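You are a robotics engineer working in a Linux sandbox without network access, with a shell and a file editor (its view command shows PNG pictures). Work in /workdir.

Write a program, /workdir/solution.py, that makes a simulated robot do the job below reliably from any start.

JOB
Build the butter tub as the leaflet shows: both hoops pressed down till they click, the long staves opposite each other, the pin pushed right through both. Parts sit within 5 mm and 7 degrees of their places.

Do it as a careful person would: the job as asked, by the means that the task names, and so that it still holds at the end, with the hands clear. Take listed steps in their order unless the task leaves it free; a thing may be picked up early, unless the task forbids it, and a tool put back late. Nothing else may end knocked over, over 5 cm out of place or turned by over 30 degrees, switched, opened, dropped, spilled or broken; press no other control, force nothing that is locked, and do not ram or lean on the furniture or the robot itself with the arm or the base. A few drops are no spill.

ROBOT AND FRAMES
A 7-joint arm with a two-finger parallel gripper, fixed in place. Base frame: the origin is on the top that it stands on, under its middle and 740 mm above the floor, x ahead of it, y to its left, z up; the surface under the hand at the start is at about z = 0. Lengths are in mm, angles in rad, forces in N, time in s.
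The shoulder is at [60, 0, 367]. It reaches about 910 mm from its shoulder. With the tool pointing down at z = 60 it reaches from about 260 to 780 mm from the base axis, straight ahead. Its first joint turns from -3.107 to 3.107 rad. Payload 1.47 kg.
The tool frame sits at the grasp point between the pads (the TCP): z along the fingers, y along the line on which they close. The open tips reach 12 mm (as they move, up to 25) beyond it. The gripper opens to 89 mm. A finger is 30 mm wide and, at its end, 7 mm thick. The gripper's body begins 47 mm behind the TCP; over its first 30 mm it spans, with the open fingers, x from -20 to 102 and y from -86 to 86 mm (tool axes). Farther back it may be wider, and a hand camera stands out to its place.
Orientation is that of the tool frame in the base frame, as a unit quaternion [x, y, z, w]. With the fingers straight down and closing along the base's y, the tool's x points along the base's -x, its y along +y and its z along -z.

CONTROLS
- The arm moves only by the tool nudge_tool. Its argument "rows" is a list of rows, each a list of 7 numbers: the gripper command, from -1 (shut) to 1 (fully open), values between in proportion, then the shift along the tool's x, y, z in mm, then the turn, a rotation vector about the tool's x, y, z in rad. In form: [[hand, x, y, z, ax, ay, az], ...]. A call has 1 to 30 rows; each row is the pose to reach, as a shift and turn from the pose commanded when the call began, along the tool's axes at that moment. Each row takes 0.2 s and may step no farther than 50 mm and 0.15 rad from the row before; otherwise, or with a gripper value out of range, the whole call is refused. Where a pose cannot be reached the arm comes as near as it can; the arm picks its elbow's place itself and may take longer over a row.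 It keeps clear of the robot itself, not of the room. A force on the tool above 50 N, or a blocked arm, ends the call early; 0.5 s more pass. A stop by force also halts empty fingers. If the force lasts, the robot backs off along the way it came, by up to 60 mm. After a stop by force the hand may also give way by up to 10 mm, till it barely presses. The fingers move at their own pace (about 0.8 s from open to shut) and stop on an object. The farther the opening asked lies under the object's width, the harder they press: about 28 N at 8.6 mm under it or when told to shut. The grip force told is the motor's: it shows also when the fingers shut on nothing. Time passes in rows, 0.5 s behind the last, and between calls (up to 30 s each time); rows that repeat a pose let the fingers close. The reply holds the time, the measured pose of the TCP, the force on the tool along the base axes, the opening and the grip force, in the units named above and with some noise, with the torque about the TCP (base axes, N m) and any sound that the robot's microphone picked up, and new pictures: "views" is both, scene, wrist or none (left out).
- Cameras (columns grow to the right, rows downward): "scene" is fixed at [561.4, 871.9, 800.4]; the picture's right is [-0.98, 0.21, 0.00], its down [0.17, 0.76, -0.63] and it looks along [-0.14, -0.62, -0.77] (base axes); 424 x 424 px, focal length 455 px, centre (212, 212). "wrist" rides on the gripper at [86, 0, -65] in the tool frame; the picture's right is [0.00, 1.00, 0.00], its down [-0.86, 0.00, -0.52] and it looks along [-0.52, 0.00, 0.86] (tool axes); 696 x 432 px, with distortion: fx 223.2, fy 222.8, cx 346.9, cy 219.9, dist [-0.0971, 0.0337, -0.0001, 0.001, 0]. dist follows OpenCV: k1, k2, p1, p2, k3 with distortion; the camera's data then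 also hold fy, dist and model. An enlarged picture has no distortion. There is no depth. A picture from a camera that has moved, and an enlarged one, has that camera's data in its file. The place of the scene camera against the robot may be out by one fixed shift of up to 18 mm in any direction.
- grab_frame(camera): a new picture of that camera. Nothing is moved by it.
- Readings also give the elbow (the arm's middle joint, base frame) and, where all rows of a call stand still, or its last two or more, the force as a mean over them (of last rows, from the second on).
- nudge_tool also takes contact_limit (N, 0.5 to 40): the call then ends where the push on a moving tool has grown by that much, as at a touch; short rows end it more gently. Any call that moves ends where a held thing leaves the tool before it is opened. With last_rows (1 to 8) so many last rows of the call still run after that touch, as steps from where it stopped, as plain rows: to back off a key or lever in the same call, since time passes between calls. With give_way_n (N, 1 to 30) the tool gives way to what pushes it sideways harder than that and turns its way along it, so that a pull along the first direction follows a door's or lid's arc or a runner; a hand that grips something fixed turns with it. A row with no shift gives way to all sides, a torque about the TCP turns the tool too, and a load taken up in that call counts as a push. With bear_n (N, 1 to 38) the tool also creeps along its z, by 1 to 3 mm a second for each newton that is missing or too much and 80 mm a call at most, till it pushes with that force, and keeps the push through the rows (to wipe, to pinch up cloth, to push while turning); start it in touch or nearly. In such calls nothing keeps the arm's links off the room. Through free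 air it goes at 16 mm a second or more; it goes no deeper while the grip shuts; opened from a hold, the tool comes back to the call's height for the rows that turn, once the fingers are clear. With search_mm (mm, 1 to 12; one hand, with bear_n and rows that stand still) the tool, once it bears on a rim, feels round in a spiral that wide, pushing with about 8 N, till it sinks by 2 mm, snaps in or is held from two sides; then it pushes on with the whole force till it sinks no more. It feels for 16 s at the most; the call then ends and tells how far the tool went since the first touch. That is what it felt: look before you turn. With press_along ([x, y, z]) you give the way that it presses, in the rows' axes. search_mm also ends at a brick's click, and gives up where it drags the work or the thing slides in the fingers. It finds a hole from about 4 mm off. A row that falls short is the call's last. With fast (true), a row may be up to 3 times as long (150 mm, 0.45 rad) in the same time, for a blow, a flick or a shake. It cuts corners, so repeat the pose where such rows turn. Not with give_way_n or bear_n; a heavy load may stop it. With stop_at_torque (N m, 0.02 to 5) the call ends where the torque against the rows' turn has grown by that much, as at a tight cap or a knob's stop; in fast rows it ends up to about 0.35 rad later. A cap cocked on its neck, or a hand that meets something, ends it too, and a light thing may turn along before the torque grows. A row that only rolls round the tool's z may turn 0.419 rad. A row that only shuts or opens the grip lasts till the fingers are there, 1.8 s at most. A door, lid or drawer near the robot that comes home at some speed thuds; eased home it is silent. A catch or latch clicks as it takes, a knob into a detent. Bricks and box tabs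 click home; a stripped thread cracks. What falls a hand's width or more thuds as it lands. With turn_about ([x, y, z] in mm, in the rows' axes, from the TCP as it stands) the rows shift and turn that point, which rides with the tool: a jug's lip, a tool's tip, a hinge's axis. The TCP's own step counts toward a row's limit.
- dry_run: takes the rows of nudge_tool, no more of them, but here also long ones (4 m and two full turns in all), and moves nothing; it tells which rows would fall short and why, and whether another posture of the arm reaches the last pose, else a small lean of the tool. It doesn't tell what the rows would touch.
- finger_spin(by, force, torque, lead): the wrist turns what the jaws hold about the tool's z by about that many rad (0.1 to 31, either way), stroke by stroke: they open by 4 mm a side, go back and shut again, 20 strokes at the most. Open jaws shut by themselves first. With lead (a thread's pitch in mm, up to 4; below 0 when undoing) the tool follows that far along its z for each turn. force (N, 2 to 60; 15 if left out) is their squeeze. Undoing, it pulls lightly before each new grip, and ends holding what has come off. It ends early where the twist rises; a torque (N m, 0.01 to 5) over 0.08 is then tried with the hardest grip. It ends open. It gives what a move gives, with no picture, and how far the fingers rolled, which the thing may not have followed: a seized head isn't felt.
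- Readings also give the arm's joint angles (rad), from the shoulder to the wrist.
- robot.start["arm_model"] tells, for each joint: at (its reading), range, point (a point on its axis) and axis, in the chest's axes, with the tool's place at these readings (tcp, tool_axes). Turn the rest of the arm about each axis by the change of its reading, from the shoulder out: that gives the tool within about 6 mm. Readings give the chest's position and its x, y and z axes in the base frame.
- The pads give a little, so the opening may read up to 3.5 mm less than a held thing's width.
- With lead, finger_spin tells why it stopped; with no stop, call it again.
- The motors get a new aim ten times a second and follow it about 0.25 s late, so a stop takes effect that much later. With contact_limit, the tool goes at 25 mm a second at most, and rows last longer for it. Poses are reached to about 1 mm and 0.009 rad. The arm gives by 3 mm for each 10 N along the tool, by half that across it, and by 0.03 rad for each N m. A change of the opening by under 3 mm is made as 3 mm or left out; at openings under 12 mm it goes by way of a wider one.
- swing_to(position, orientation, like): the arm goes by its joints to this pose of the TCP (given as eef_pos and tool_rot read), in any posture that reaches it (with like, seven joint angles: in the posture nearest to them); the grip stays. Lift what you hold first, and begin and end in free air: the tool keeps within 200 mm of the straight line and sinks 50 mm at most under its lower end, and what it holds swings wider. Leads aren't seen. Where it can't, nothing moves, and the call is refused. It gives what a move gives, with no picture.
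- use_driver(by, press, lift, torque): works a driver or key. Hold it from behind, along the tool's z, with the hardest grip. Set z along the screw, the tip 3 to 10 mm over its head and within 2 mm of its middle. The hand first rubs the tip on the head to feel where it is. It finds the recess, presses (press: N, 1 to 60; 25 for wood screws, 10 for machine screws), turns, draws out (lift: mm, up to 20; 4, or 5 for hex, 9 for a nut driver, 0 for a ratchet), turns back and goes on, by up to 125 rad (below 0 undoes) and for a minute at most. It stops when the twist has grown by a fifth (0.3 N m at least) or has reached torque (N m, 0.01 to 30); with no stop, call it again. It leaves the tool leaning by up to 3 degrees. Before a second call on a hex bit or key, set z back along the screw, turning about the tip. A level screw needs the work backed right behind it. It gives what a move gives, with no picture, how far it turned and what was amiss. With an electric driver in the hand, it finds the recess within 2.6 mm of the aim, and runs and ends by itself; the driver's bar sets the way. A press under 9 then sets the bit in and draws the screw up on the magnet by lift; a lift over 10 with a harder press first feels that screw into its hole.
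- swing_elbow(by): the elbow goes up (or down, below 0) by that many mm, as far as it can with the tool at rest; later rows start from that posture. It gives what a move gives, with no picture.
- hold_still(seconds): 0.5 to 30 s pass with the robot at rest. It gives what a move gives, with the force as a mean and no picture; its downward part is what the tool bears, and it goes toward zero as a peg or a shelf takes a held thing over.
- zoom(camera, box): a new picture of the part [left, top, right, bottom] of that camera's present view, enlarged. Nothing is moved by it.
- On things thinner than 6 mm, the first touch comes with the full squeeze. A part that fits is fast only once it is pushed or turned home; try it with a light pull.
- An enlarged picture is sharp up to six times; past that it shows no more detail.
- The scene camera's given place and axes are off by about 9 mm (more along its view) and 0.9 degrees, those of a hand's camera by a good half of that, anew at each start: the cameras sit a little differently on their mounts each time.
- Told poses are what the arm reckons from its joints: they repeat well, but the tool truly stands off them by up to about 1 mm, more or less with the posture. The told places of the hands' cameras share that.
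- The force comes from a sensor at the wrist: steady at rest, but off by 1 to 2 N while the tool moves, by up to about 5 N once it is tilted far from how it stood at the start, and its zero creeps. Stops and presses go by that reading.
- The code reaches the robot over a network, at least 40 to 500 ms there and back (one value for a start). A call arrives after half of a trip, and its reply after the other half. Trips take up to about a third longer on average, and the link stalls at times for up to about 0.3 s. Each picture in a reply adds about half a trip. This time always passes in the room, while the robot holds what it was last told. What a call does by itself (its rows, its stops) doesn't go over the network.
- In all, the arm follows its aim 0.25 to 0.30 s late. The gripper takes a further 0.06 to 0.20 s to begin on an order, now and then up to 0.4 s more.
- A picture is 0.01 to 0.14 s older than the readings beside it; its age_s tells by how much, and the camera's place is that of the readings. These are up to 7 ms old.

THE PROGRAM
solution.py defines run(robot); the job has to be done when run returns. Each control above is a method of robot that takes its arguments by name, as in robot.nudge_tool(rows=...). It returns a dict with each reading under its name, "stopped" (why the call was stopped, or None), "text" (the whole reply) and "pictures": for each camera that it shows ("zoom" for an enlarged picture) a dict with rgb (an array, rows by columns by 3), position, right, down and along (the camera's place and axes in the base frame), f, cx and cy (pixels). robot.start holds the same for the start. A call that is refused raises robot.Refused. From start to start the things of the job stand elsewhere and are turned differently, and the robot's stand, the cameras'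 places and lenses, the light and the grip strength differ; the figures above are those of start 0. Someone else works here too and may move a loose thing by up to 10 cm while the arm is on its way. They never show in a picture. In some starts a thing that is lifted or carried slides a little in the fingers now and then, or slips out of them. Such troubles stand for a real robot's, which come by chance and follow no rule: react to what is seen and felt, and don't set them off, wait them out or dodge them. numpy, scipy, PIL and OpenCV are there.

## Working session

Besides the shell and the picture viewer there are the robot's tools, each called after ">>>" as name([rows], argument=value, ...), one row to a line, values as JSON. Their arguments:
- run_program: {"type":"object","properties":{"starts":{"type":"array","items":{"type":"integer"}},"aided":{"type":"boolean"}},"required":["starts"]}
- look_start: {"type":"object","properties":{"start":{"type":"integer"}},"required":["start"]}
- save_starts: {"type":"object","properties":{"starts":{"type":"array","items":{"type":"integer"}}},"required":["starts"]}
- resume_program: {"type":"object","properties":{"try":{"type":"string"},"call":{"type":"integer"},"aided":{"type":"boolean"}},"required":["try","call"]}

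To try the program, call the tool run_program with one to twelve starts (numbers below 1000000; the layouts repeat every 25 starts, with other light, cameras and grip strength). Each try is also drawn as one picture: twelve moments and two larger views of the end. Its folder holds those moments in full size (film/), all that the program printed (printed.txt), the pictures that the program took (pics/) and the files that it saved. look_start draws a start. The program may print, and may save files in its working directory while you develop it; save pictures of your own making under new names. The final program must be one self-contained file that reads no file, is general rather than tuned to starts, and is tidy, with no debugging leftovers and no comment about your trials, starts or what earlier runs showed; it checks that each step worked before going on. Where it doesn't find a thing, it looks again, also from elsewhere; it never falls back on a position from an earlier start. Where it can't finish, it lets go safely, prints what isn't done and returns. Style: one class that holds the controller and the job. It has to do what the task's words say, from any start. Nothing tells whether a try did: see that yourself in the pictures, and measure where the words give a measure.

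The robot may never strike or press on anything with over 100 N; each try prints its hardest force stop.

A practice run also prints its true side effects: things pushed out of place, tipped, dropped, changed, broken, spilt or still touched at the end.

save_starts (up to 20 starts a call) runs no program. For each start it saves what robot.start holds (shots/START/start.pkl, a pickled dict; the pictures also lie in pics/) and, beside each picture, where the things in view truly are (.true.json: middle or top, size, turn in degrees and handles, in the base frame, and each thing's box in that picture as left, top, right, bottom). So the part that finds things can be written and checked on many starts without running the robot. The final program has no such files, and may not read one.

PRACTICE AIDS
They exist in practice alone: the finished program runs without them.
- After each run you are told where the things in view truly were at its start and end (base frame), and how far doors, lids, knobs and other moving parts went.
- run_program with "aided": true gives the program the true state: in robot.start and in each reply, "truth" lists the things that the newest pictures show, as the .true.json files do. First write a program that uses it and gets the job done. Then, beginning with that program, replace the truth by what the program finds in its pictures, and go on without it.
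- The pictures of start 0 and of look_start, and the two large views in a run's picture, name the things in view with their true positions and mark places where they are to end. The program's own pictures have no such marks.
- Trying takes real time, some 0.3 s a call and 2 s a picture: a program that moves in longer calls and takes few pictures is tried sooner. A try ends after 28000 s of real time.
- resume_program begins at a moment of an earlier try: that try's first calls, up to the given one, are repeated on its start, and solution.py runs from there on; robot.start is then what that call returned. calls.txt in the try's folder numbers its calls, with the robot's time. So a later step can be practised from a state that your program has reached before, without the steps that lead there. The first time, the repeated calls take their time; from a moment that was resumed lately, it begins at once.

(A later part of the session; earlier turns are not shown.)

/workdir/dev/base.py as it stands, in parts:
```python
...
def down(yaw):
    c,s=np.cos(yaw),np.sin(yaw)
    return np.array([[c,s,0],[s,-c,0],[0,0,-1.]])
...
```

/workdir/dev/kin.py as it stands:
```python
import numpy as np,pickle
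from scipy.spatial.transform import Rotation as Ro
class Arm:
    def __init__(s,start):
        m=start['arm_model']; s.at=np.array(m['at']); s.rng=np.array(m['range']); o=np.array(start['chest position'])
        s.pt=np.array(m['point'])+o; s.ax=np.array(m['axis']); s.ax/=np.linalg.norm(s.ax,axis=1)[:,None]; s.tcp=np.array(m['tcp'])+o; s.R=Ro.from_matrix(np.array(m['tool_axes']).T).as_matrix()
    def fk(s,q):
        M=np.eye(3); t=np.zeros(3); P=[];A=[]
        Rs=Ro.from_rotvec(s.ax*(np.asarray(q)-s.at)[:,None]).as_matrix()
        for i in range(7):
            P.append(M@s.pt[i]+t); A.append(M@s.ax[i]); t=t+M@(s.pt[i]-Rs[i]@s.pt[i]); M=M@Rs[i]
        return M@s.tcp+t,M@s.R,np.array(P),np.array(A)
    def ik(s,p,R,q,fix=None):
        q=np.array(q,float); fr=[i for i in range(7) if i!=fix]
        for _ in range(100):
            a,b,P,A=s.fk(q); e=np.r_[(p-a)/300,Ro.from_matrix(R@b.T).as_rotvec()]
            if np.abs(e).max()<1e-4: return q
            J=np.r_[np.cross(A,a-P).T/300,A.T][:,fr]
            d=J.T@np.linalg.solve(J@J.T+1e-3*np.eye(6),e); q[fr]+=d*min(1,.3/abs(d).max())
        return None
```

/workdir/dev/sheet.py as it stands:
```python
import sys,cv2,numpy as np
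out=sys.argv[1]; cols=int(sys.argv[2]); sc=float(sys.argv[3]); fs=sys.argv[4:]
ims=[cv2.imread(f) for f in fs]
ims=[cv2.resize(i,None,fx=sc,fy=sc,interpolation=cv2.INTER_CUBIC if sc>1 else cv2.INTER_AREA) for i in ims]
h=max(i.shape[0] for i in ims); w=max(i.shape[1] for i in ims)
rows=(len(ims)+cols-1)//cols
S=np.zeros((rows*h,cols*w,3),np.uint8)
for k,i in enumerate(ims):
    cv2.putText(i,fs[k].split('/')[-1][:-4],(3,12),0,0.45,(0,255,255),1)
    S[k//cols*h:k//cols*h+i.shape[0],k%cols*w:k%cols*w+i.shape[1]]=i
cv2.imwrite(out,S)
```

View /workdir/dev/a.png

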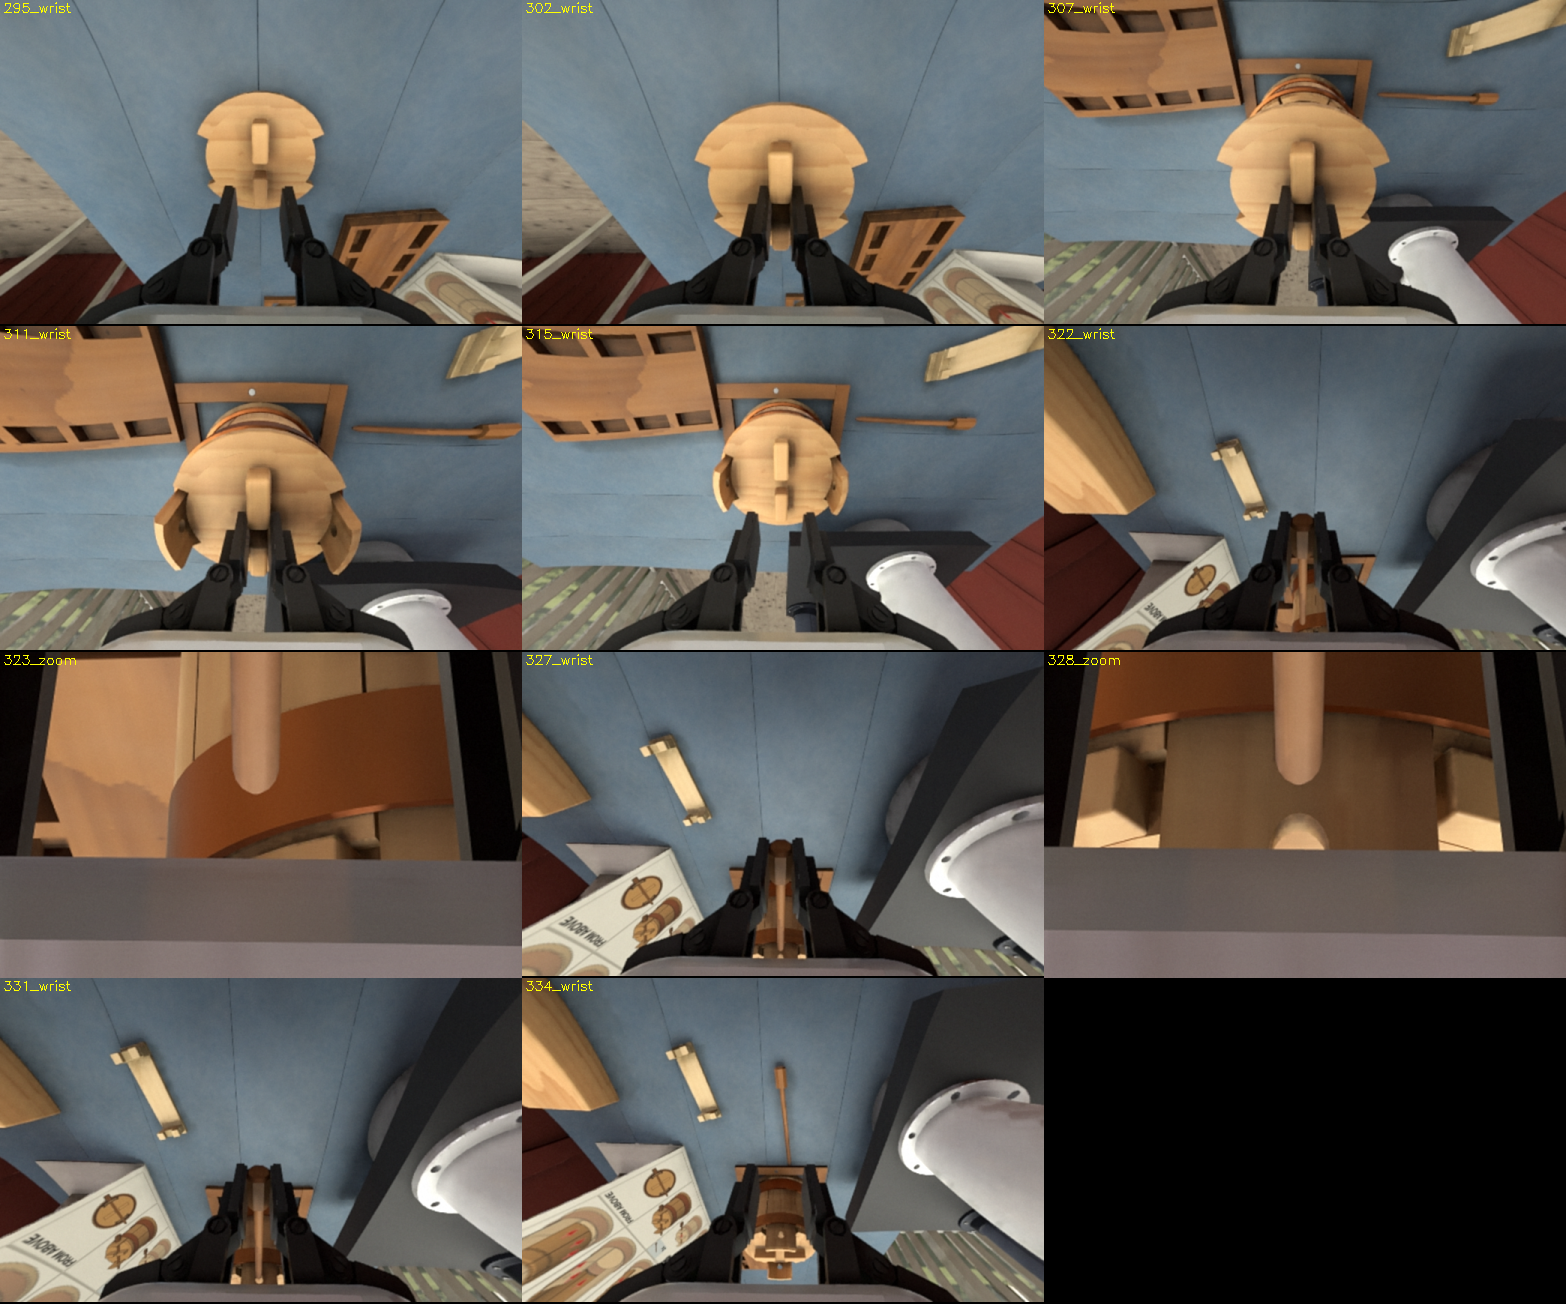

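```bash
cd /workdir
cat > dev/t2.py <<'EOF'
import json,pickle,numpy as np,sys
sys.path.insert(0,'dev')
from kin import *
np.set_printoptions(precision=2,suppress=True,linewidth=170)
for s in range(25):
    T={}
    for c in('scene','wrist'):
        for x in json.load(open(f'shots/{s}/pics/000_{c}.true.json'))['things']:
            T[x['name']]=x
    st=pickle.load(open(f'shots/{s}/start.pkl','rb'))
    p=np.array(st['eef_pos'])
    if 'tub bottom' not in T: print(s,'no bottom',p,st['joint angles'],[(k,v['centre']) for k,v in T.items()]); continue
    b=T['tub bottom']; a=np.radians(b['yaw']); M=np.array([[np.cos(a),np.sin(a)],[-np.sin(a),np.cos(a)]])
    f=lambda p:np.round(M@(np.array(p[:2])-b['centre'][:2])).astype(int).tolist()
    az=lambda p:round(np.degrees(np.arctan2(p[1],p[0]-60)))
    print(s,b['yaw'],'tub',b['centre'][:2],az(b['centre']),'tcp',p,az(p),'table',f(p),st['joint angles'],[f(v['centre']) for k,v in T.items() if 'billet' in k],set(T)-{'tub bottom','long stave','short stave','tub lid','wide hoop','narrow hoop','locking pin','stave stand','tub leaflet','pin rest'})
print(st['arm_model'])
print(st.keys())
EOF
python dev/t2.py
```

```text
0 -135.0 tub [318.0, 7.0] 2 tcp [441.5 299.8 315.4] 38 table [-294, -120] [0.504, 0.065, 0.166, 2.0, -0.012, 1.079, -2.468] [] set()
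1 -90.0 tub [270.0, 230.0] 48 tcp [155.5 484.6 321.8] 79 table [-255, -114] [1.279, 0.087, 0.101, 1.955, -0.009, 1.1, -1.759] [] set()
2 -135.0 tub [389.0, 7.0] 1 tcp [519.1 -80.7 352.6] -10 table [-30, 154] [-1.937, -0.857, 1.328, 1.936, 0.826, 1.508, 2.346] [] set()
3 -135.0 tub [283.0, -99.0] -24 tcp [ 286.9 -302.1  349.1] -53 table [141, 146] [-1.025, -0.325, 0.087, 2.304, 0.03, 1.161, 2.187] [[380, 320]] {'juniper billet'}
4 -135.0 tub [283.0, -28.0] -7 tcp [462.2  24.2 329.7] 3 table [-164, 90] [1.016, -0.356, -0.869, 2.258, -0.297, 1.136, -2.834] [] set()
5 -135.0 tub [283.0, -99.0] -24 tcp [ 425.7 -302.7  288.7] -40 table [43, 245] [-0.457, 0.059, -0.237, 2.086, 0.017, 0.998, 2.436] [[380, 320]] {'juniper billet'}
6 -135.0 tub [354.0, -28.0] -5 tcp [330.  293.5 309.4] 47 table [-210, -244] [0.723, -0.218, 0.099, 2.325, 0.024, 1.031, -2.337] [] set()
7 -135.0 tub [283.0, -99.0] -24 tcp [369.9 132.3 246.2] 23 table [-225, -102] [1.208, -0.475, -0.794, 2.613, -0.421, 0.918, -2.402] [] set()
8 no bottom [441.1 280.5 307.9] [0.499, 0.033, 0.136, 2.059, -0.007, 1.051, -2.503] [('long stave', [334.0, 65.0, 77.0]), ('short stave', [394.0, 99.0, 58.0]), ('tub lid', [679.0, 145.0, 17.0]), ('locking pin', [231.0, -357.0, 22.0]), ('wide hoop', [143.0, -235.0, 14.0]), ('stave stand', [402.0, 156.0, 11.0])]
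9 -90.0 tub [270.0, -170.0] -39 tcp [ 238.3 -292.4  332.2] -59 table [122, -32] [-1.11, -0.44, 0.077, 2.449, 0.037, 1.131, 2.087] [] set()
10 -90.0 tub [270.0, -70.0] -18 tcp [ 462.  -266.5  267.8] -34 table [196, 192] [-0.904, 0.113, 0.328, 2.089, -0.047, 0.946, 2.592] [[380, 320]] {'juniper billet'}
11 180.0 tub [230.0, -270.0] -58 tcp [ 432.2 -166.1  322.6] -24 table [-202, -104] [-0.956, -0.229, 0.504, 2.265, 0.124, 1.08, 2.618] [] set()
12 -135.0 tub [283.0, -99.0] -24 tcp [525.3  14.5 326.9] 2 table [-252, 91] [-1.426, 0.602, 1.702, 2.016, -0.627, 1.278, -2.634] [] set()
13 -90.0 tub [270.0, 130.0] 32 tcp [278.9 285.  294.4] 52 table [-155, 9] [0.775, -0.337, 0.134, 2.475, 0.052, 1.004, -2.267] [] set()
14 -135.0 tub [318.0, -64.0] -14 tcp [ 385.9 -294.8  319.1] -42 table [115, 211] [-0.82, -0.091, 0.082, 2.164, 0.009, 1.066, 2.4] [[380, 320]] {'juniper billet'}
15 -90.0 tub [270.0, 230.0] 48 tcp [340.8 319.4 294.6] 49 table [-89, 71] [0.742, -0.11, 0.105, 2.26, 0.014, 0.991, -2.302] [] set()
16 -135.0 tub [318.0, -64.0] -14 tcp [ 356.8 -308.6  309.8] -46 table [146, 200] [-0.866, -0.119, 0.058, 2.224, 0.009, 1.035, 2.335] [[380, 320]] {'juniper billet'}
17 -135.0 tub [354.0, -28.0] -5 tcp [ 420.1 -236.8  348.5] -33 table [101, 194] [-0.613, -0.141, 0.03, 2.133, 0.003, 1.15, 2.555] [[380, 320]] {'juniper billet'}
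18 -135.0 tub [283.0, -99.0] -24 tcp [ 451.9 -273.3  324.5] -35 table [4, 243] [-0.44, 0.031, -0.171, 2.012, 0.007, 1.098, 2.525] [] set()
19 -90.0 tub [270.0, -170.0] -39 tcp [457.5  70.6 263.9] 10 table [-241, 188] [1.531, -0.501, -1.267, 2.353, -0.567, 1.03, -2.522] [[-520, 320]] {'juniper billet'}
20 -135.0 tub [354.0, -28.0] -5 tcp [ 450.9 -105.9  336.7] -15 table [-13, 124] [-1.784, -0.881, 1.164, 2.182, 0.796, 1.456, 2.217] [] set()
21 -135.0 tub [283.0, -99.0] -24 tcp [440.9 141.3 314.8] 20 table [-282, -58] [1.66, -0.552, -1.148, 2.257, -0.541, 1.189, -2.344] [] set()
22 no bottom [246.3 332.8 288.6] [0.96, -0.251, 0.096, 2.417, 0.028, 0.974, -2.107] [('long stave', [455.0, 105.0, 77.0]), ('short stave', [482.0, 170.0, 58.0]), ('tub lid', [677.0, 338.0, 17.0]), ('locking pin', [294.0, -405.0, 7.0]), ('wide hoop', [215.0, -136.0, 14.0]), ('narrow hoop', [122.0, -372.0, 10.0]), ('stave stand', [453.0, 219.0, 11.0])]
23 -90.0 tub [270.0, -70.0] -18 tcp [462.1  21.3 271.9] 3 table [-91, 192] [1.44, -0.59, -1.267, 2.335, -0.639, 1.096, -2.585] [] set()
24 no bottom [416.5 285.5 346.1] [0.569, -0.056, 0.105, 2.049, 0.005, 1.148, -2.471] [('long stave', [400.0, -69.0, 77.0]), ('short stave', [358.0, -13.0, 58.0]), ('tub lid', [157.0, 241.0, 17.0]), ('locking pin', [828.0, -210.0, 7.0]), ('wide hoop', [577.0, -339.0, 14.0]), ('narrow hoop', [706.0, -473.0, 10.0]), ('juniper billet', [382.0, 453.0, 20.0]), ('tub leaflet', [626.0, 124.0, 133.0])]
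{'at': [0.5688, -0.05585, 0.1042, 2.04832, 0.00593, 1.1479, -2.47156], 'range': [[-3.05433, 3.05433], [-2.02458, 2.05949], [-3.05433, 3.05433], [-0.05236, 3.15905], [-3.05433, 3.05433], [-1.65806, 3.10669], [-3.05433, 3.05433]], 'point': [[60.0, 0.0, 0.0], [60.0, 0.0, 0.0], [46.2, -8.8, 292.6], [87.2, 23.9, 295.5], [356.7, 238.0, 225.9], [356.7, 238.0, 225.9], [416.3, 285.3, 129.0]], 'axis': [[0.0, 0.0, 1.0], [-0.5386, 0.8426, 0.0], [-0.047, -0.0301, 0.9984], [-0.6231, 0.7821, -0.0058], [0.715, 0.5666, -0.4096], [-0.6212, 0.7836, -0.0004], [0.0009, 0.0003, -1.0]], 'slides': [False, False, False, False, False, False, False], 'tcp': [416.4, 285.3, -20.8], 'tool_axes': [[-1.0, -0.0002, -0.0009], [-0.0002, 1.0, 0.0003], [0.0009, 0.0003, -1.0]]}
dict_keys(['stopped', 'text', 'clock', 'eef_pos', 'tool_rot', 'wrist_force', 'moment', 'opening', 'grip_force', 'joint angles', 'elbow', 'chest position', 'chest axes', 'pictures', 'arm_model'])
```

```bash
cd /workdir; python dev/sheet.py dev/a.png 5 .85 $(for i in 0 1 2 4 8 9 10 11 13 15 19 22 23 24 16; do echo shots/$i/pics/000_scene.png; done)
```

```text
(no output)
```

View /workdir/dev/a.png

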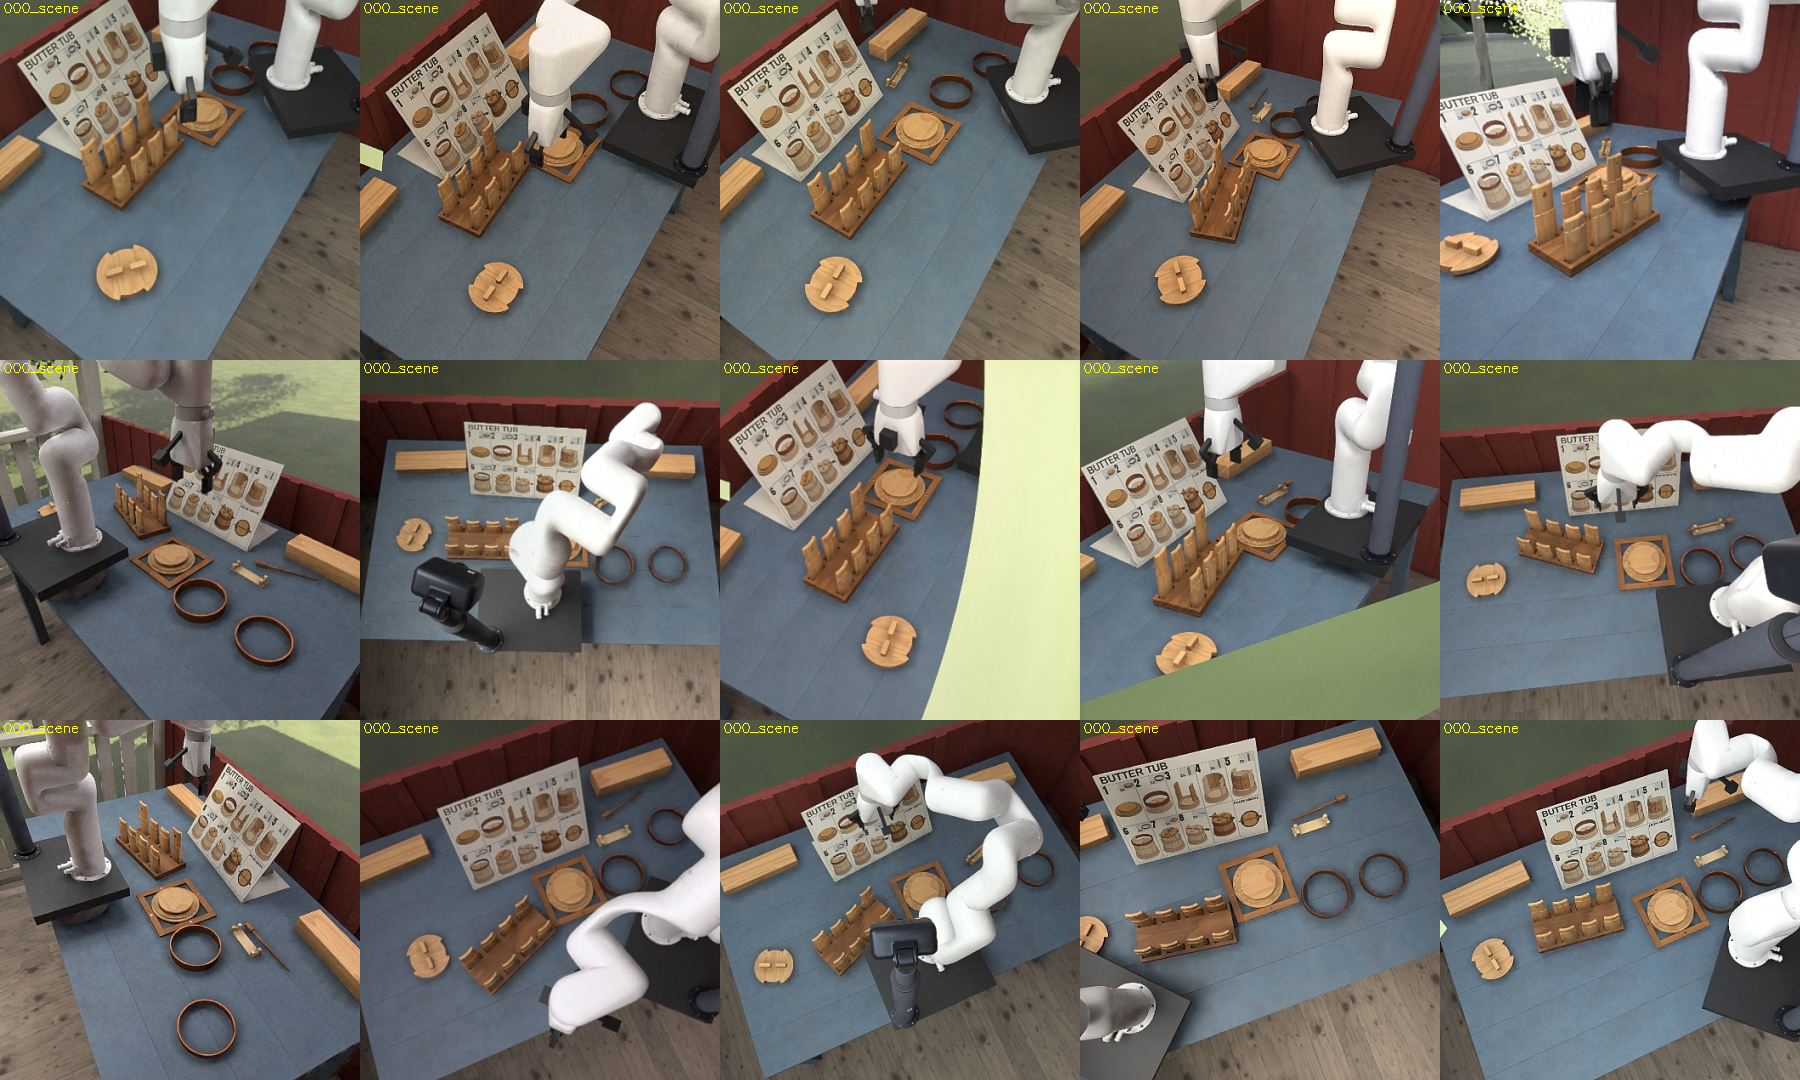

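```bash
cd /workdir; cat > dev/t3.py <<'EOF'
import pickle,numpy as np,sys
sys.path.insert(0,'dev')
from kin import *
from base import down
st=pickle.load(open('shots/0/start.pkl','rb')); A=Arm(st)
for name,seed,yaw in(('normal',[0,0,0,2,0,1.1,0],0),('flip',[0,0,0,2.2,3.0,-1,1.5],np.pi/2)):
  for z in(25,60,115,150,200,250,290,340):
    ok=[]
    for r in range(100,760,5):
        q=A.ik(np.array([60+r,0,z]),down(yaw),seed,fix=2 if name=='normal' else 4)
        if q is not None and (q>A.rng[:,0]).all() and (q<A.rng[:,1]).all() and np.sign(q[5])==np.sign(seed[5]): ok.append((r,q))
    print(name,z,ok[0][0],ok[-1][0],ok[0][1].round(2),ok[-1][1].round(2))
for r,z in((300,330),(350,330),(260,330)):
  p=np.array([60+r,0,z]); a=A.ik(p,down(np.pi/2),[0,0,0,2,0,1.1,-1.5],fix=2); b=A.ik(p,down(np.pi/2),[0,0,0,2.2,2.7,-1,1.5],fix=4)
  print(a.round(2),b.round(2))
  for t in np.linspace(0,1,7):
    P,R,J,_=A.fk(a+t*(b-a)); print('  ',P.round(),(P+R@[100,0,-50]).round(),J[3].round(),J[5].round())
EOF
python dev/t3.py
```

```text
normal 25 320 715 [ 0.    0.41  0.    2.73 -0.    0.    0.  ] [0.   1.44 0.   0.59 0.   1.11 0.  ]
normal 60 250 720 [0.   0.15 0.   2.99 0.   0.   0.  ] [0.   1.4  0.   0.56 0.   1.18 0.  ]
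normal 115 210 720 [ 0.   -0.35  0.    3.16 -0.    0.33  0.  ] [0.   1.27 0.   0.65 0.   1.23 0.  ]
normal 150 210 720 [ 0.   -0.59  0.    3.15 -0.    0.59  0.  ] [0.   1.22 0.   0.63 0.   1.29 0.  ]
normal 200 185 715 [ 0.   -1.02  0.    3.16 -0.    1.    0.  ] [0.   1.14 0.   0.65 0.   1.36 0.  ]
normal 250 110 710 [ 0.   -1.7   0.    3.16  0.    1.69  0.  ] [0.   1.11 0.   0.55 0.   1.48 0.  ]
normal 290 100 700 [ 0.   -1.66  0.    3.03  0.    1.77  0.  ] [0.   1.04 0.   0.57 0.   1.54 0.  ]
normal 340 100 685 [ 0.   -1.53  0.    2.86  0.    1.81  0.  ] [0.   0.98 0.   0.53 0.   1.63 0.  ]
flip 25 170 565 [ 0.06  0.41  0.    2.72  3.   -0.    1.78] [-0.03  1.49  0.13  0.51  3.   -1.16  1.61]
flip 60 100 570 [ 0.1   0.15  0.    2.99  3.   -0.01  1.82] [-0.02  1.47  0.13  0.44  3.   -1.24  1.61]
flip 115 100 570 [ 0.32 -0.19 -0.23  3.02  3.   -0.31  1.81] [-0.03  1.3   0.14  0.59  3.   -1.26  1.62]
flip 150 100 570 [ 0.29 -0.38 -0.19  3.01  3.   -0.51  1.81] [-0.03  1.26  0.14  0.57  3.   -1.32  1.62]
flip 200 100 565 [ 0.3  -0.6  -0.18  2.96  3.   -0.77  1.83] [-0.04  1.17  0.15  0.59  3.   -1.39  1.62]
flip 250 100 555 [ 0.35 -0.73 -0.18  2.88  3.   -0.99  1.86] [-0.04  1.06  0.16  0.64  3.   -1.44  1.62]
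flip 290 100 550 [ 0.39 -0.8  -0.18  2.79  3.   -1.15  1.9 ] [-0.03  1.1   0.16  0.46  3.   -1.59  1.61]
flip 340 100 530 [ 0.46 -0.84 -0.18  2.66  3.   -1.31  1.94] [-0.05  0.92  0.18  0.63  3.   -1.59  1.63]
[-0.   -0.6   0.    2.57 -0.    1.17 -1.57] [ 1.59 -0.43 -1.26  2.13  2.7  -1.19  2.1 ]
   [360.   0. 330.] [360. 100. 380.] [-62.   0. 639.] [284.  -0. 577.]
   [467.  82. 417.] [506. 115. 517.] [-48. -41. 641.] [298.  -5. 592.]
   [546.  68. 505.] [580.  -7. 580.] [-24. -74. 643.] [318.  -8. 599.]
   [586.  -6. 512.] [ 561. -113.  496.] [  7. -98. 643.] [344.  -7. 600.]
   [568. -63. 439.] [475. -91. 383.] [  42. -111.  642.] [372.   1. 595.]
   [482. -58. 353.] [395.  12. 351.] [  78. -114.  641.] [400.  16. 587.]
   [360.  -0. 330.] [360. 100. 380.] [ 112. -106.  640.] [426.  38. 577.]
[-0.   -0.41  0.    2.43 -0.    1.12 -1.57] [-1.17  0.41  1.48  1.93  2.7  -1.21  2.04]
   [410.  -0. 330.] [410. 100. 380.] [ -8.   0. 657.] [334.  -0. 577.]
   [525.  67. 360.] [574. 116. 447.] [ 34.  18. 663.] [370.  26. 562.]
   [616.  66. 396.] [658.  16. 486.] [ 75.  21. 663.] [404.  45. 542.]
   [654.   7. 402.] [624. -97. 431.] [112.   8. 660.] [433.  58. 526.]
   [619. -57. 363.] [519. -97. 335.] [140. -18. 653.] [456.  62. 523.]
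   [525. -62. 316.] [437.   7. 309.] [155. -52. 644.] [472.  56. 539.]
   [410.  -0. 330.] [410. 100. 380.] [155. -92. 634.] [478.  34. 577.]
[-0.   -0.77  0.    2.67 -0.    1.24 -1.57] [ 1.35 -0.49 -1.    2.27  2.7  -1.19  2.15]
   [320.  -0. 330.] [320. 100. 380.] [-105.    0.  615.] [244.  -0. 577.]
   [425.  89. 414.] [463. 123. 514.] [-89. -43. 621.] [259.  -5. 589.]
   [504.  82. 502.] [541.   8. 577.] [-62. -78. 627.] [280.  -7. 595.]
   [549.  12. 513.] [529. -96. 493.] [ -30. -104.  631.] [305.  -4. 595.]
   [535. -48. 440.] [445. -76. 380.] [   6. -119.  634.] [332.   5. 592.]
   [448. -49. 353.] [361.  20. 350.] [  43. -125.  637.] [359.  20. 585.]
   [320.   0. 330.] [320. 100. 380.] [  78. -120.  639.] [383.  42. 577.]
```

```bash
cd /workdir
cat > dev/aided1.py <<'EOF'
import numpy as np
from scipy.spatial.transform import Rotation
np.set_printoptions(precision=1, suppress=True, linewidth=170)
UP = np.array([0, 0, 1.0])
AXIS = np.array([60.0, 0, 0])
def wrap(a): return (a + np.pi) % (2 * np.pi) - np.pi
def way(a): return np.array([np.cos(a), np.sin(a), 0.0])
def bearing(v): return np.arctan2(v[1], v[0])
def turn(v): return Rotation.from_rotvec(v).as_matrix()
def rotvec(R): return Rotation.from_matrix(R).as_rotvec()
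def down(yaw): return np.c_[way(yaw), way(yaw - np.pi / 2), -UP]
def heading(R): return bearing(R[:, 0] + np.cross(UP, R[:, 1]))
def radius(p): return np.hypot(p[0] - AXIS[0], p[1])
def at(p, z): return np.array([p[0], p[1], z], float)
class Trouble(Exception): pass

class TubBuilder:
    def __init__(self, robot):
        self.robot = robot; self.hand = 1.0; self.heard = []; self.T = {}; self.n = 0
        self.read(robot.start)
        self.back = bearing(self.p - AXIS)
    def read(self, reply):
        self.reply = reply
        self.p = np.array(reply['eef_pos'], float); self.R = Rotation.from_quat(reply['tool_rot']).as_matrix()
        self.q = np.array(reply['joint angles']); self.opening = reply['opening']
        for l in reply['text'].split('\n'):
            if l.startswith('heard'): self.heard.append(l)
            if l.startswith(('heard', 'out of')) or l.startswith('stopped') and 'as was asked' not in l: print('   !!', l[:200], self.p, self.q)
        return reply
    def send(self, poses, **options):
        for i in range(0, len(poses), 28):
            part = poses[i:i + 28]
            rows = [[self.hand, *map(float, self.R.T @ (p - self.p)), *map(float, rotvec(self.R.T @ R))] for p, R in part]
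            self.read(self.robot.nudge_tool(rows=rows, **options)); self.n += 1
            if self.reply['stopped']: return False
        return True
    def line(self, p, R=None, step=40.0, **options):
        R = self.R if R is None else R
        shift, spin = p - self.p, rotvec(R @ self.R.T)
        n = int(max(1, np.ceil(np.linalg.norm(shift) / step), np.ceil(np.linalg.norm(spin) / .13)))
        poses = [(self.p + shift * k / n, turn(spin * k / n) @ self.R) for k in range(1, n + 1)]
        return self.send(poses, **options)
    def move(self, p, R=None, **options):
        if not self.line(p, R, **options) or np.linalg.norm(self.p - p) > 6: raise Trouble(f'move fell short {p} {self.p} {self.q}')
    def settle(self, p, R, lever=np.zeros(3)):
        o = []
        for _ in range(4):
            self.move(p, R); e = np.linalg.norm(self.p + self.R @ lever - p - R @ lever); o.append(e)
            if e < .45: break
        print('   settle', np.array(o))
    def touch(self, p, R=None, force=4, step=5):
        self.line(p, R, step=step, contact_limit=force)
        return bool(self.reply['stopped'])
    def grip(self, width):
        self.hand = float(np.clip(width / 44.4 - 1, -1, 1))
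        self.read(self.robot.nudge_tool(rows=[[self.hand, 0, 0, 0, 0, 0, 0]] * 2))
        return self.opening
    def across(self, p, R):
        a0, a1 = (wrap(bearing(v - AXIS) - self.back) for v in (self.p, p))
        r0, r1, p0, R0 = radius(self.p), radius(p), self.p, self.R
        roll = self.q[6] + a1 - a0
        spin = roll - wrap(roll - heading(R) + heading(R0))
        rest = rotvec(R0.T @ turn(-spin * UP) @ R)
        t = np.linspace(0, 1, 400)
        path = np.array([AXIS + way(self.back + a0 + s * (a1 - a0)) / ((1 - s) / r0 + s / r1) for s in t])
        run = np.r_[0, np.cumsum(np.linalg.norm(np.diff(path, axis=0), axis=1))] + 1e-6 * t
        n = int(max(1, np.ceil(np.hypot(run[-1], p[2] - p0[2]) / 40), np.ceil((abs(spin) + np.linalg.norm(rest)) / .13)))
        poses = [(at(path[np.abs(run / run[-1] - s).argmin()], p0[2] + s * (p[2] - p0[2])), turn(s * spin * UP) @ R0 @ turn(s * rest)) for s in np.arange(1, n + 1) / n]
        ok = all(self.send(poses[i:i + 20]) for i in range(0, n, 20))
        if not ok or np.linalg.norm(self.p - p) > 10: raise Trouble(f'travel fell short {p} {self.p} {self.q}')
    def ceiling(self, p):
        return 340 if self.tub is None else np.interp((p - self.tub) @ way(self.right), [-470, -400], [170, 340])
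    def travel(self, p, R, z):
        z0, z1 = min(z, self.ceiling(self.p)), min(z, self.ceiling(p))
        if z0 > self.p[2] + 3: self.move(at(self.p, z0))
        self.across(at(p, max(z1, p[2])), R)
        if p[2] < z1 - 1: self.move(p, R)
    @property
    def flipped(self): return abs(self.q[4]) > np.pi / 2
    def strain(self, p, yaw, flipped):
        r = radius(p); off = abs(wrap(bearing(p - AXIS) - yaw))
        near, far = (140, 525) if flipped else (225, 705)
        c = max(0, near - r, r - far) + 100 * max(0, (np.pi - off if flipped else off) - 2.6)
        return c + .3 * max(0, 330 - r) * max(0, off - 1.9)
    def choose(self, options):
        """options: {key: ([(p, yaw)...], cost)}"""
        cost, flipped, key = min((c + sum(self.strain(p, y, f) for p, y in poses) + 8 * (f != self.flipped), f, k) for k, (poses, c) in options.items() for f in (False, True))
        print('choose', key, 'flipped', flipped, round(cost), self.q)
        if flipped != self.flipped or not flipped and abs(self.q[4]) > .8: self.set_wrist(flipped)
        return key
    def set_wrist(self, flipped):
        p, R = AXIS + 330 * way(self.back) + 330 * UP, down(self.back - np.pi / 2)
        self.travel(p, R, 330)
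        like = [self.back + .1, -.2, -.1, 2.1, 2.9, -1.3, -1.4] if flipped else [self.back, -.5, 0, 2.5, 0, 1.15, 1.57]
        self.read(self.robot.swing_to(position=list(p), orientation=list(Rotation.from_matrix(R).as_quat()), like=[float(v) for v in like]))
        print('swing', self.q, self.p - p)
    def press(self, roll_axis=np.zeros(3)):
        def load():
            self.read(self.robot.hold_still(seconds=.5)); return np.array(self.reply['wrist_force']), np.array(self.reply['moment'])
        F0, M0 = load(); F = M = np.zeros(3); self.heard.clear(); o = []
        for push in (5, 10, 15, 20, 24, 28, 32, 35, 38, 38):
            sink = (push - F[2]) / 2.6
            shift = F * [.3, .3, 0] - sink * (UP + .3 * way(bearing(self.p - AXIS)))
            self.line(self.p + shift, turn(roll_axis * (M @ roll_axis - .006 * F[2]) * .03) @ self.R, step=3)
            F, M = load(); F, M = F - F0, M - M0
            o.append('z%.1f %s %.2f|' % (self.p[2], F.round(), M @ roll_axis))
            if any('snap' in h for h in self.heard): break
        print('press', *o)
        self.line(self.p + UP * (F[2] / 2.6 + 3) + way(bearing(self.p - AXIS)) * F[2] / 2.6 * .3, step=5)
        return any('snap' in h for h in self.heard)
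    # truth
    def truth(self, name=None, near=None):
        out = []
        for cam in ('wrist', 'scene'):
            ts = self.robot.grab_frame(camera=cam)['truth']
            for t in ts:
                if 'stave' not in t['name'] or 'stand' in t['name']: self.T[t['name']] = t
            out = [t for t in ts if name and t['name'] == name]
            if near is not None: out = sorted([t for t in out if np.linalg.norm((np.array(t['centre']) - near)[:2]) < 30], key=lambda t: np.linalg.norm(np.array(t['centre']) - near))
            if out or not name: break
        return out[0] if out else None
    def pose(self, t): return at(t['centre'], 0), np.radians(t['yaw'])
    def report(self, name, tag):
        t = self.truth(name, self.p if 'stave' in name else None)
        if t: print('   ', tag, name, 'in tool', self.R.T @ (np.array(t['centre']) - self.p), 'yaw', round(np.degrees(wrap(np.radians(t['yaw']) - heading(self.R)))), 'tilt', t['tilt'], 'open', self.opening, t['centre'])
        else: print('   ', tag, name, 'not seen')
        return t
    def locate(self, name):
        for _ in range(3):
            c, yaw = self.pose(self.T[name]); a = bearing(c - AXIS); r = radius(c)
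            p = AXIS + way(a) * np.clip(r, 240, 500 if self.flipped else 640); z = 240 if 'stand' in name else 150
            self.travel(at(p, z), down(a - np.pi / 2), 290)
            self.truth(name); d, yaw = self.pose(self.T[name])
            if np.linalg.norm(d - c) < 5: break
            print('MOVED', name, c, d)
        return d, yaw
    def survey(self):
        self.tub = None; self.truth()
        for t in self.robot.start['truth']: self.T[t['name']] = t
        self.move(at(self.p, 320))
        for da in (0, -.8):
            a = self.back + da
            self.across(AXIS + 300 * way(a) + 320 * UP, down(a)); self.truth()
            if 'tub bottom' in self.T: break
        self.tub, self.right = self.pose(self.T['tub bottom']); self.back = self.right + np.pi / 2
        self.set_wrist(False)
        for x in (-250, 0, 280):
            p = self.tub + x * way(self.right) + 60 * way(self.back); a = bearing(p - AXIS)
            self.across(AXIS + np.clip(radius(p), 240, 500) * way(a) + 320 * UP, down(a)); self.truth()
        print({k: (v['centre'], v['yaw']) for k, v in self.T.items()})
    def lean(self, p, R):
        for tilt in np.arange(0, .6, .05):
            if np.hypot(radius(p) - 76 * np.cos(tilt) - 247 * np.sin(tilt), p[2] + 247 * np.cos(tilt) - 76 * np.sin(tilt) - 367) < 636: break
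        return turn(np.cross(way(bearing(p - AXIS)), UP) * tilt) @ R, tilt
    def bring_near(self, name, p, yaw, width):
        R, tilt = self.lean(p, down(yaw)); print('bring near', name, tilt)
        self.choose({0: ([(p, yaw)], 0)}); self.grip(width); u = way(bearing(p - AXIS))
        self.travel(p + 70 * UP - 30 * u, R, 150); self.move(p + 25 * UP, R); self.touch(p, R); print(self.grip(0)); self.report(name, 'far')
        self.move(self.p + 15 * UP); q = p - u * (radius(p) - 670)
        self.move(q + 15 * UP, R); self.touch(q - 3 * UP, R, 2); self.grip(width); self.move(self.p + 70 * UP); self.report(name, 'near')
    def hoop(self, name, wall, zg, seat):
        c, _ = self.locate(name)
        if radius(c) - wall > 700:
            a = bearing(AXIS - c); self.bring_near(name, c + wall * way(a) + zg * UP, a + np.pi / 2, 40); c, _ = self.locate(name)
        opts = {}
        for a in np.radians(np.arange(0, 360, 30)) + self.right:
            for s in (1, -1):
                for b in self.back + np.radians([0, -45, 45]):
                    g = c + wall * way(a); cost = 10 * abs(wrap(a - self.right - 1)) + 5 * abs(b - self.back) + 30 * max(0, -way(b + s * np.pi / 2) @ way(self.right))
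                    opts[a, s, b] = [(g, a + s * np.pi / 2), (self.tub + wall * way(b), b + s * np.pi / 2)], cost
        a, s, b = self.choose(opts)
        g, R = c + wall * way(a), down(a + s * np.pi / 2)
        self.grip(36); self.travel(g + 110 * UP, R, 290); self.report(name, 'hover'); self.settle(g + 62 * UP, R)
        if self.touch(g + zg * UP, R, step=8): raise Trouble('hit')
        self.grip(0); z = self.p[2]; self.move(self.p + 100 * UP); self.report(name, 'lifted')
        g, R = self.tub + wall * way(b), down(b + s * np.pi / 2)
        self.travel(g + (z + (40 if seat < 50 else 165)) * UP, R, 290); self.report(name, 'carried')
        self.settle(g + (z + (22 if seat < 50 else 160)) * UP, R)
        hit = self.touch(g + (z + seat - 3 if seat < 50 else 138) * UP, R); print('set', hit, self.p[2] - z); self.report(name, 'set')
        self.grip(14); self.move(self.p + 60 * UP); self.report(name, 'left')
    def take_pin(self, along, then):
        c, yaw = self.pose(self.truth('locking pin') or self.T['locking pin']); t = self.T['locking pin']
        g = c + along * way(yaw); zg = max(26, t['centre'][2] + 19)
        if radius(g) > 705:
            self.bring_near('locking pin', g + (zg - 2) * UP, yaw, 30); return self.take_pin(along, then)
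        self.choose({0: ([(g, yaw)] + then, 0)})
        R = down(yaw); self.grip(34); self.travel(g + (zg + 70) * UP, R, 290 if np.linalg.norm((g - self.p)[:2]) > 60 else zg + 70); t = self.report('locking pin', 'hover')
        if np.linalg.norm(self.pose(t)[0] - c) > 3: print('MOVED pin'); return self.take_pin(along, then)
        self.settle(g + (zg + 20) * UP, R)
        if self.touch(g + zg * UP, R, step=8): raise Trouble('hit')
        self.grip(0); self.move(self.p + 60 * UP); self.report('locking pin', 'lifted')
        return zg - t['centre'][2], t['centre'][2] < 10
    def park(self, along, dz):
        g = self.spot + along * way(self.right); R = down(self.right)
        self.travel(g + 60 * UP, R, 220); self.report('locking pin', 'carried'); self.touch(g + 20 * UP, R, 2); self.grip(30); self.move(self.p + 80 * UP); self.report('locking pin', 'parked')
    def find_spot(self):
        best = []
        for x in range(220, 420, 10):
            for y in range(-120, 130, 10):
                c = self.tub + x * way(self.right) + y * way(self.back); pts = [c + s * way(self.right) for s in np.linspace(-95, 110, 9)]
                d = 45
                for n, r in (('narrow hoop', 70), ('pin rest', 62)):
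                    if n in self.T: d = min(d, min(np.linalg.norm((p - self.T[n]['centre'])[:2]) - r for p in pts))
                d = min(d, min(np.hypot(max(0, p[0] - 131), max(0, abs(p[1]) - 137)) - 40 for p in pts))
                best.append((d - .02 * np.hypot(x - 230, y) - max(0, radius(c) - 560), x, y, c))
        b = max(best, key=lambda b: b[0]); print('spot', b); self.spot = b[3]
    def click_wide(self):
        self.locate('locking pin'); self.find_spot()
        dz, _ = self.take_pin(-15, [(self.tub, self.right + .5)]); R = down(self.right + .5)
        self.travel(self.tub + 100 * UP, R, 290); self.report('locking pin', 'carried')
        self.settle(self.tub + (55 + dz) * UP, R); self.touch(self.tub + (42 + dz) * UP, R, 2, 3)
        self.grip(20); self.move(self.tub + 88 * UP, R); self.grip(0); self.report('locking pin', 'laid'); self.settle(self.tub + 77 * UP, R)
        ok = self.press(); self.move(self.p + 25 * UP)
        if not ok: raise Trouble('no click')
        dz, _ = self.take_pin(-15, [(self.spot, self.right)]); self.park(-15, dz)
    def staves(self):
        c, yaw = self.locate('stave stand'); self.tub = self.pose(self.truth('tub bottom') or self.T['tub bottom'])[0]
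        homes = [(x, y) for y in (45, -45) for x in (105, 35, -35, -105)]
        for k, slot in enumerate((0, 180, 90, 45, 135, -90, -45, -135)):
            long = k < 2; name = 'long stave' if long else 'short stave'; a = self.right + np.radians(slot); goal = self.tub + 58.85 * way(a)
            while True:
                c, yaw = self.pose(self.T['stave stand']); opts = {}
                for x, y in homes:
                    if (y > 0 and abs(x) > 100) == long:
                        g = c + x * way(yaw) + y * way(yaw + np.pi / 2)
                        for s in (1, -1): opts[x, y, s] = [(g, yaw - np.pi / 2 + s * np.pi / 2), (goal, a + s * np.pi / 2)], (-x * .1 if long else -.02 * radius(g))
                x, y, s = self.choose(opts); g, ty = opts[x, y, s][0][0]; R = down(ty); top = 146 if long else 108
                self.grip(24); self.travel(g + 200 * UP, R, 230); t = self.truth(name, g)
                if t and np.linalg.norm(self.pose(self.T['stave stand'])[0] - c) < 3: break
                print('MOVED stand', c, self.T['stave stand'])
                if np.linalg.norm(self.pose(self.T['stave stand'])[0] - c) < 3: raise Trouble('stave gone')
            homes.remove((x, y)); g, sy = self.pose(t); g = g - .6 * way(sy - np.pi / 2); R = down(sy - np.pi / 2 + s * np.pi / 2); zg = top - 11 if long else top + 5
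            self.settle(g + (top + 30) * UP, R)
            if self.touch(g + zg * UP, R, step=8): raise Trouble('hit')
            self.grip(0); foot = self.R.T @ (at(g + [0, 0, 0], 8) - self.p); foot[1] = 0; h = foot[2]
            self.move(self.p + 30 * UP, step=10); self.move(at(self.p, 160 + h)); self.report(name, 'lifted')
            R = down(a + s * np.pi / 2); p = goal - R @ foot
            self.travel(p + 12 * way(a) + 162 * UP, R, 160 + h); self.report(name, 'carried')
            if self.touch(p + 12 * way(a) + 50 * UP, R, step=10): raise Trouble('hit going down')
            self.settle(p + 6 * way(a) + 48 * UP, R, foot); self.settle(p + 45 * UP, R, foot)
            hit = self.touch(p + 12 * UP, R, 5); print('stave', slot, hit, (self.p + self.R @ foot)[2], self.reply['wrist_force'])
            if (self.p + self.R @ foot)[2] > 20: self.report(name, 'stuck'); raise Trouble('stuck')
            self.grip(22); self.move(at(self.p, 200)); t = self.truth(name, goal); print('    ->', t and (t['centre'], t['yaw'], t['tilt']), goal)
    def click_narrow(self):
        c = self.tub; A = self.back; e = way(A); 
        self.locate('locking pin'); dz, _ = self.take_pin(0, [(c, A)]); R = down(A)
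        self.travel(c + 210 * UP, R, 290); self.report('locking pin', 'carried')
        self.settle(c + .5 * e + (135 + dz) * UP, R); self.touch(c + .5 * e + (119 + dz) * UP, R, 2, 3); self.grip(18); self.move(at(self.p, 190)); self.report('locking pin', 'laid')
        opts = {}
        for side in (1, -1):
            for s in (1, -1): opts[side, s] = [(c + 69 * way(A + np.pi + side * .37) + 48 * way(A + side * .26), A + side * .26 + s * np.pi / 2)], 0
        side, s = self.choose(opts); d = way(A + side * .26); ax = np.cross(d, UP); T = turn(ax * np.radians(7.3))
        R = T @ down(A + side * .26 + s * np.pi / 2); p = c + 69.1 * way(A + np.pi + side * .366) + 114.4 * UP + T @ d * 47.9 - 12 * R[:, 2]
        self.travel(p + 55 * UP, R, 190); self.grip(89); self.move(p + 12 * UP, R); self.settle(p + 4 * UP, R, np.array([0, 0, 12.]))
        ok = self.press(ax); self.move(self.p + 55 * UP)
        if not ok: self.report('locking pin', 'fail'); self.report('narrow hoop', 'fail'); raise Trouble('no click')
        dz, _ = self.take_pin(0, [(self.spot, self.right)]); self.park(0, dz)
    def lid(self):
        c, yaw = self.locate('tub lid')
        if radius(c) > 705:
            self.bring_near('tub lid', c + 46 * UP, min((yaw + np.pi / 2, yaw - np.pi / 2), key=lambda y: abs(wrap(y - bearing(c - AXIS)))), 40); c, yaw = self.locate('tub lid')
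        opts = {(s, u): ([(c, yaw + s * np.pi / 2), (self.tub, self.right + u * np.pi / 2)], 0) for s in (1, -1) for u in (1, -1)}
        s, u = self.choose(opts); R = down(yaw + s * np.pi / 2)
        self.grip(36); self.travel(c + 110 * UP, R, 220); self.report('tub lid', 'hover'); self.settle(c + 64 * UP, R)
        if self.touch(c + 44.5 * UP, R): raise Trouble('hit')
        self.grip(0); z = self.p[2]; self.move(self.p + 60 * UP); self.report('tub lid', 'lifted'); R = down(self.right + u * np.pi / 2)
        self.travel(self.tub + (z + 165) * UP, R, 230); self.report('tub lid', 'carried'); self.settle(self.tub + (z + 158) * UP, R)
        self.touch(self.tub + (z + 106) * UP, R); print('lid', self.p[2] - z); self.report('tub lid', 'set')
        if self.p[2] - z > 113: raise Trouble('lid stuck')
        self.grip(30); self.move(self.p + 70 * UP)
    def pin(self):
        e = way(self.right); self.locate('locking pin'); dz, tilted = self.take_pin(81, [(self.tub + 250 * e, self.right), (self.tub + 80 * e, self.right)])
        R = turn(np.cross(UP, e) * .028) @ down(self.right); p = self.tub + (132.5 + 17.7) * UP
        self.travel(p + 255 * e, R, 200); self.report('locking pin', 'carried'); self.settle(p + 248 * e, R, np.array([-175, 0, 22.]))
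        for x in (215, 135, 78):
            hit = self.touch(p + x * e, R, 6); print('pin', hit, (self.p - self.tub) @ e, self.reply['wrist_force'])
            if hit: break
        self.report('locking pin', 'in')
        if (self.p - self.tub) @ e > 90: raise Trouble('pin stuck')
        self.grip(30); self.move(self.p + 70 * UP)
    def run(self):
        try:
            self.survey(); self.hoop('wide hoop', 69.6, 37, 13.4); self.click_wide(); self.staves(); self.hoop('narrow hoop', 66.2, 34, 95); self.click_narrow(); self.lid(); self.pin(); print('DONE', self.n)
        except Trouble as e: print('FAILED', e)
def run(robot): TubBuilder(robot).run()
EOF
cp dev/aided1.py solution.py
```

```text
(no output)
```

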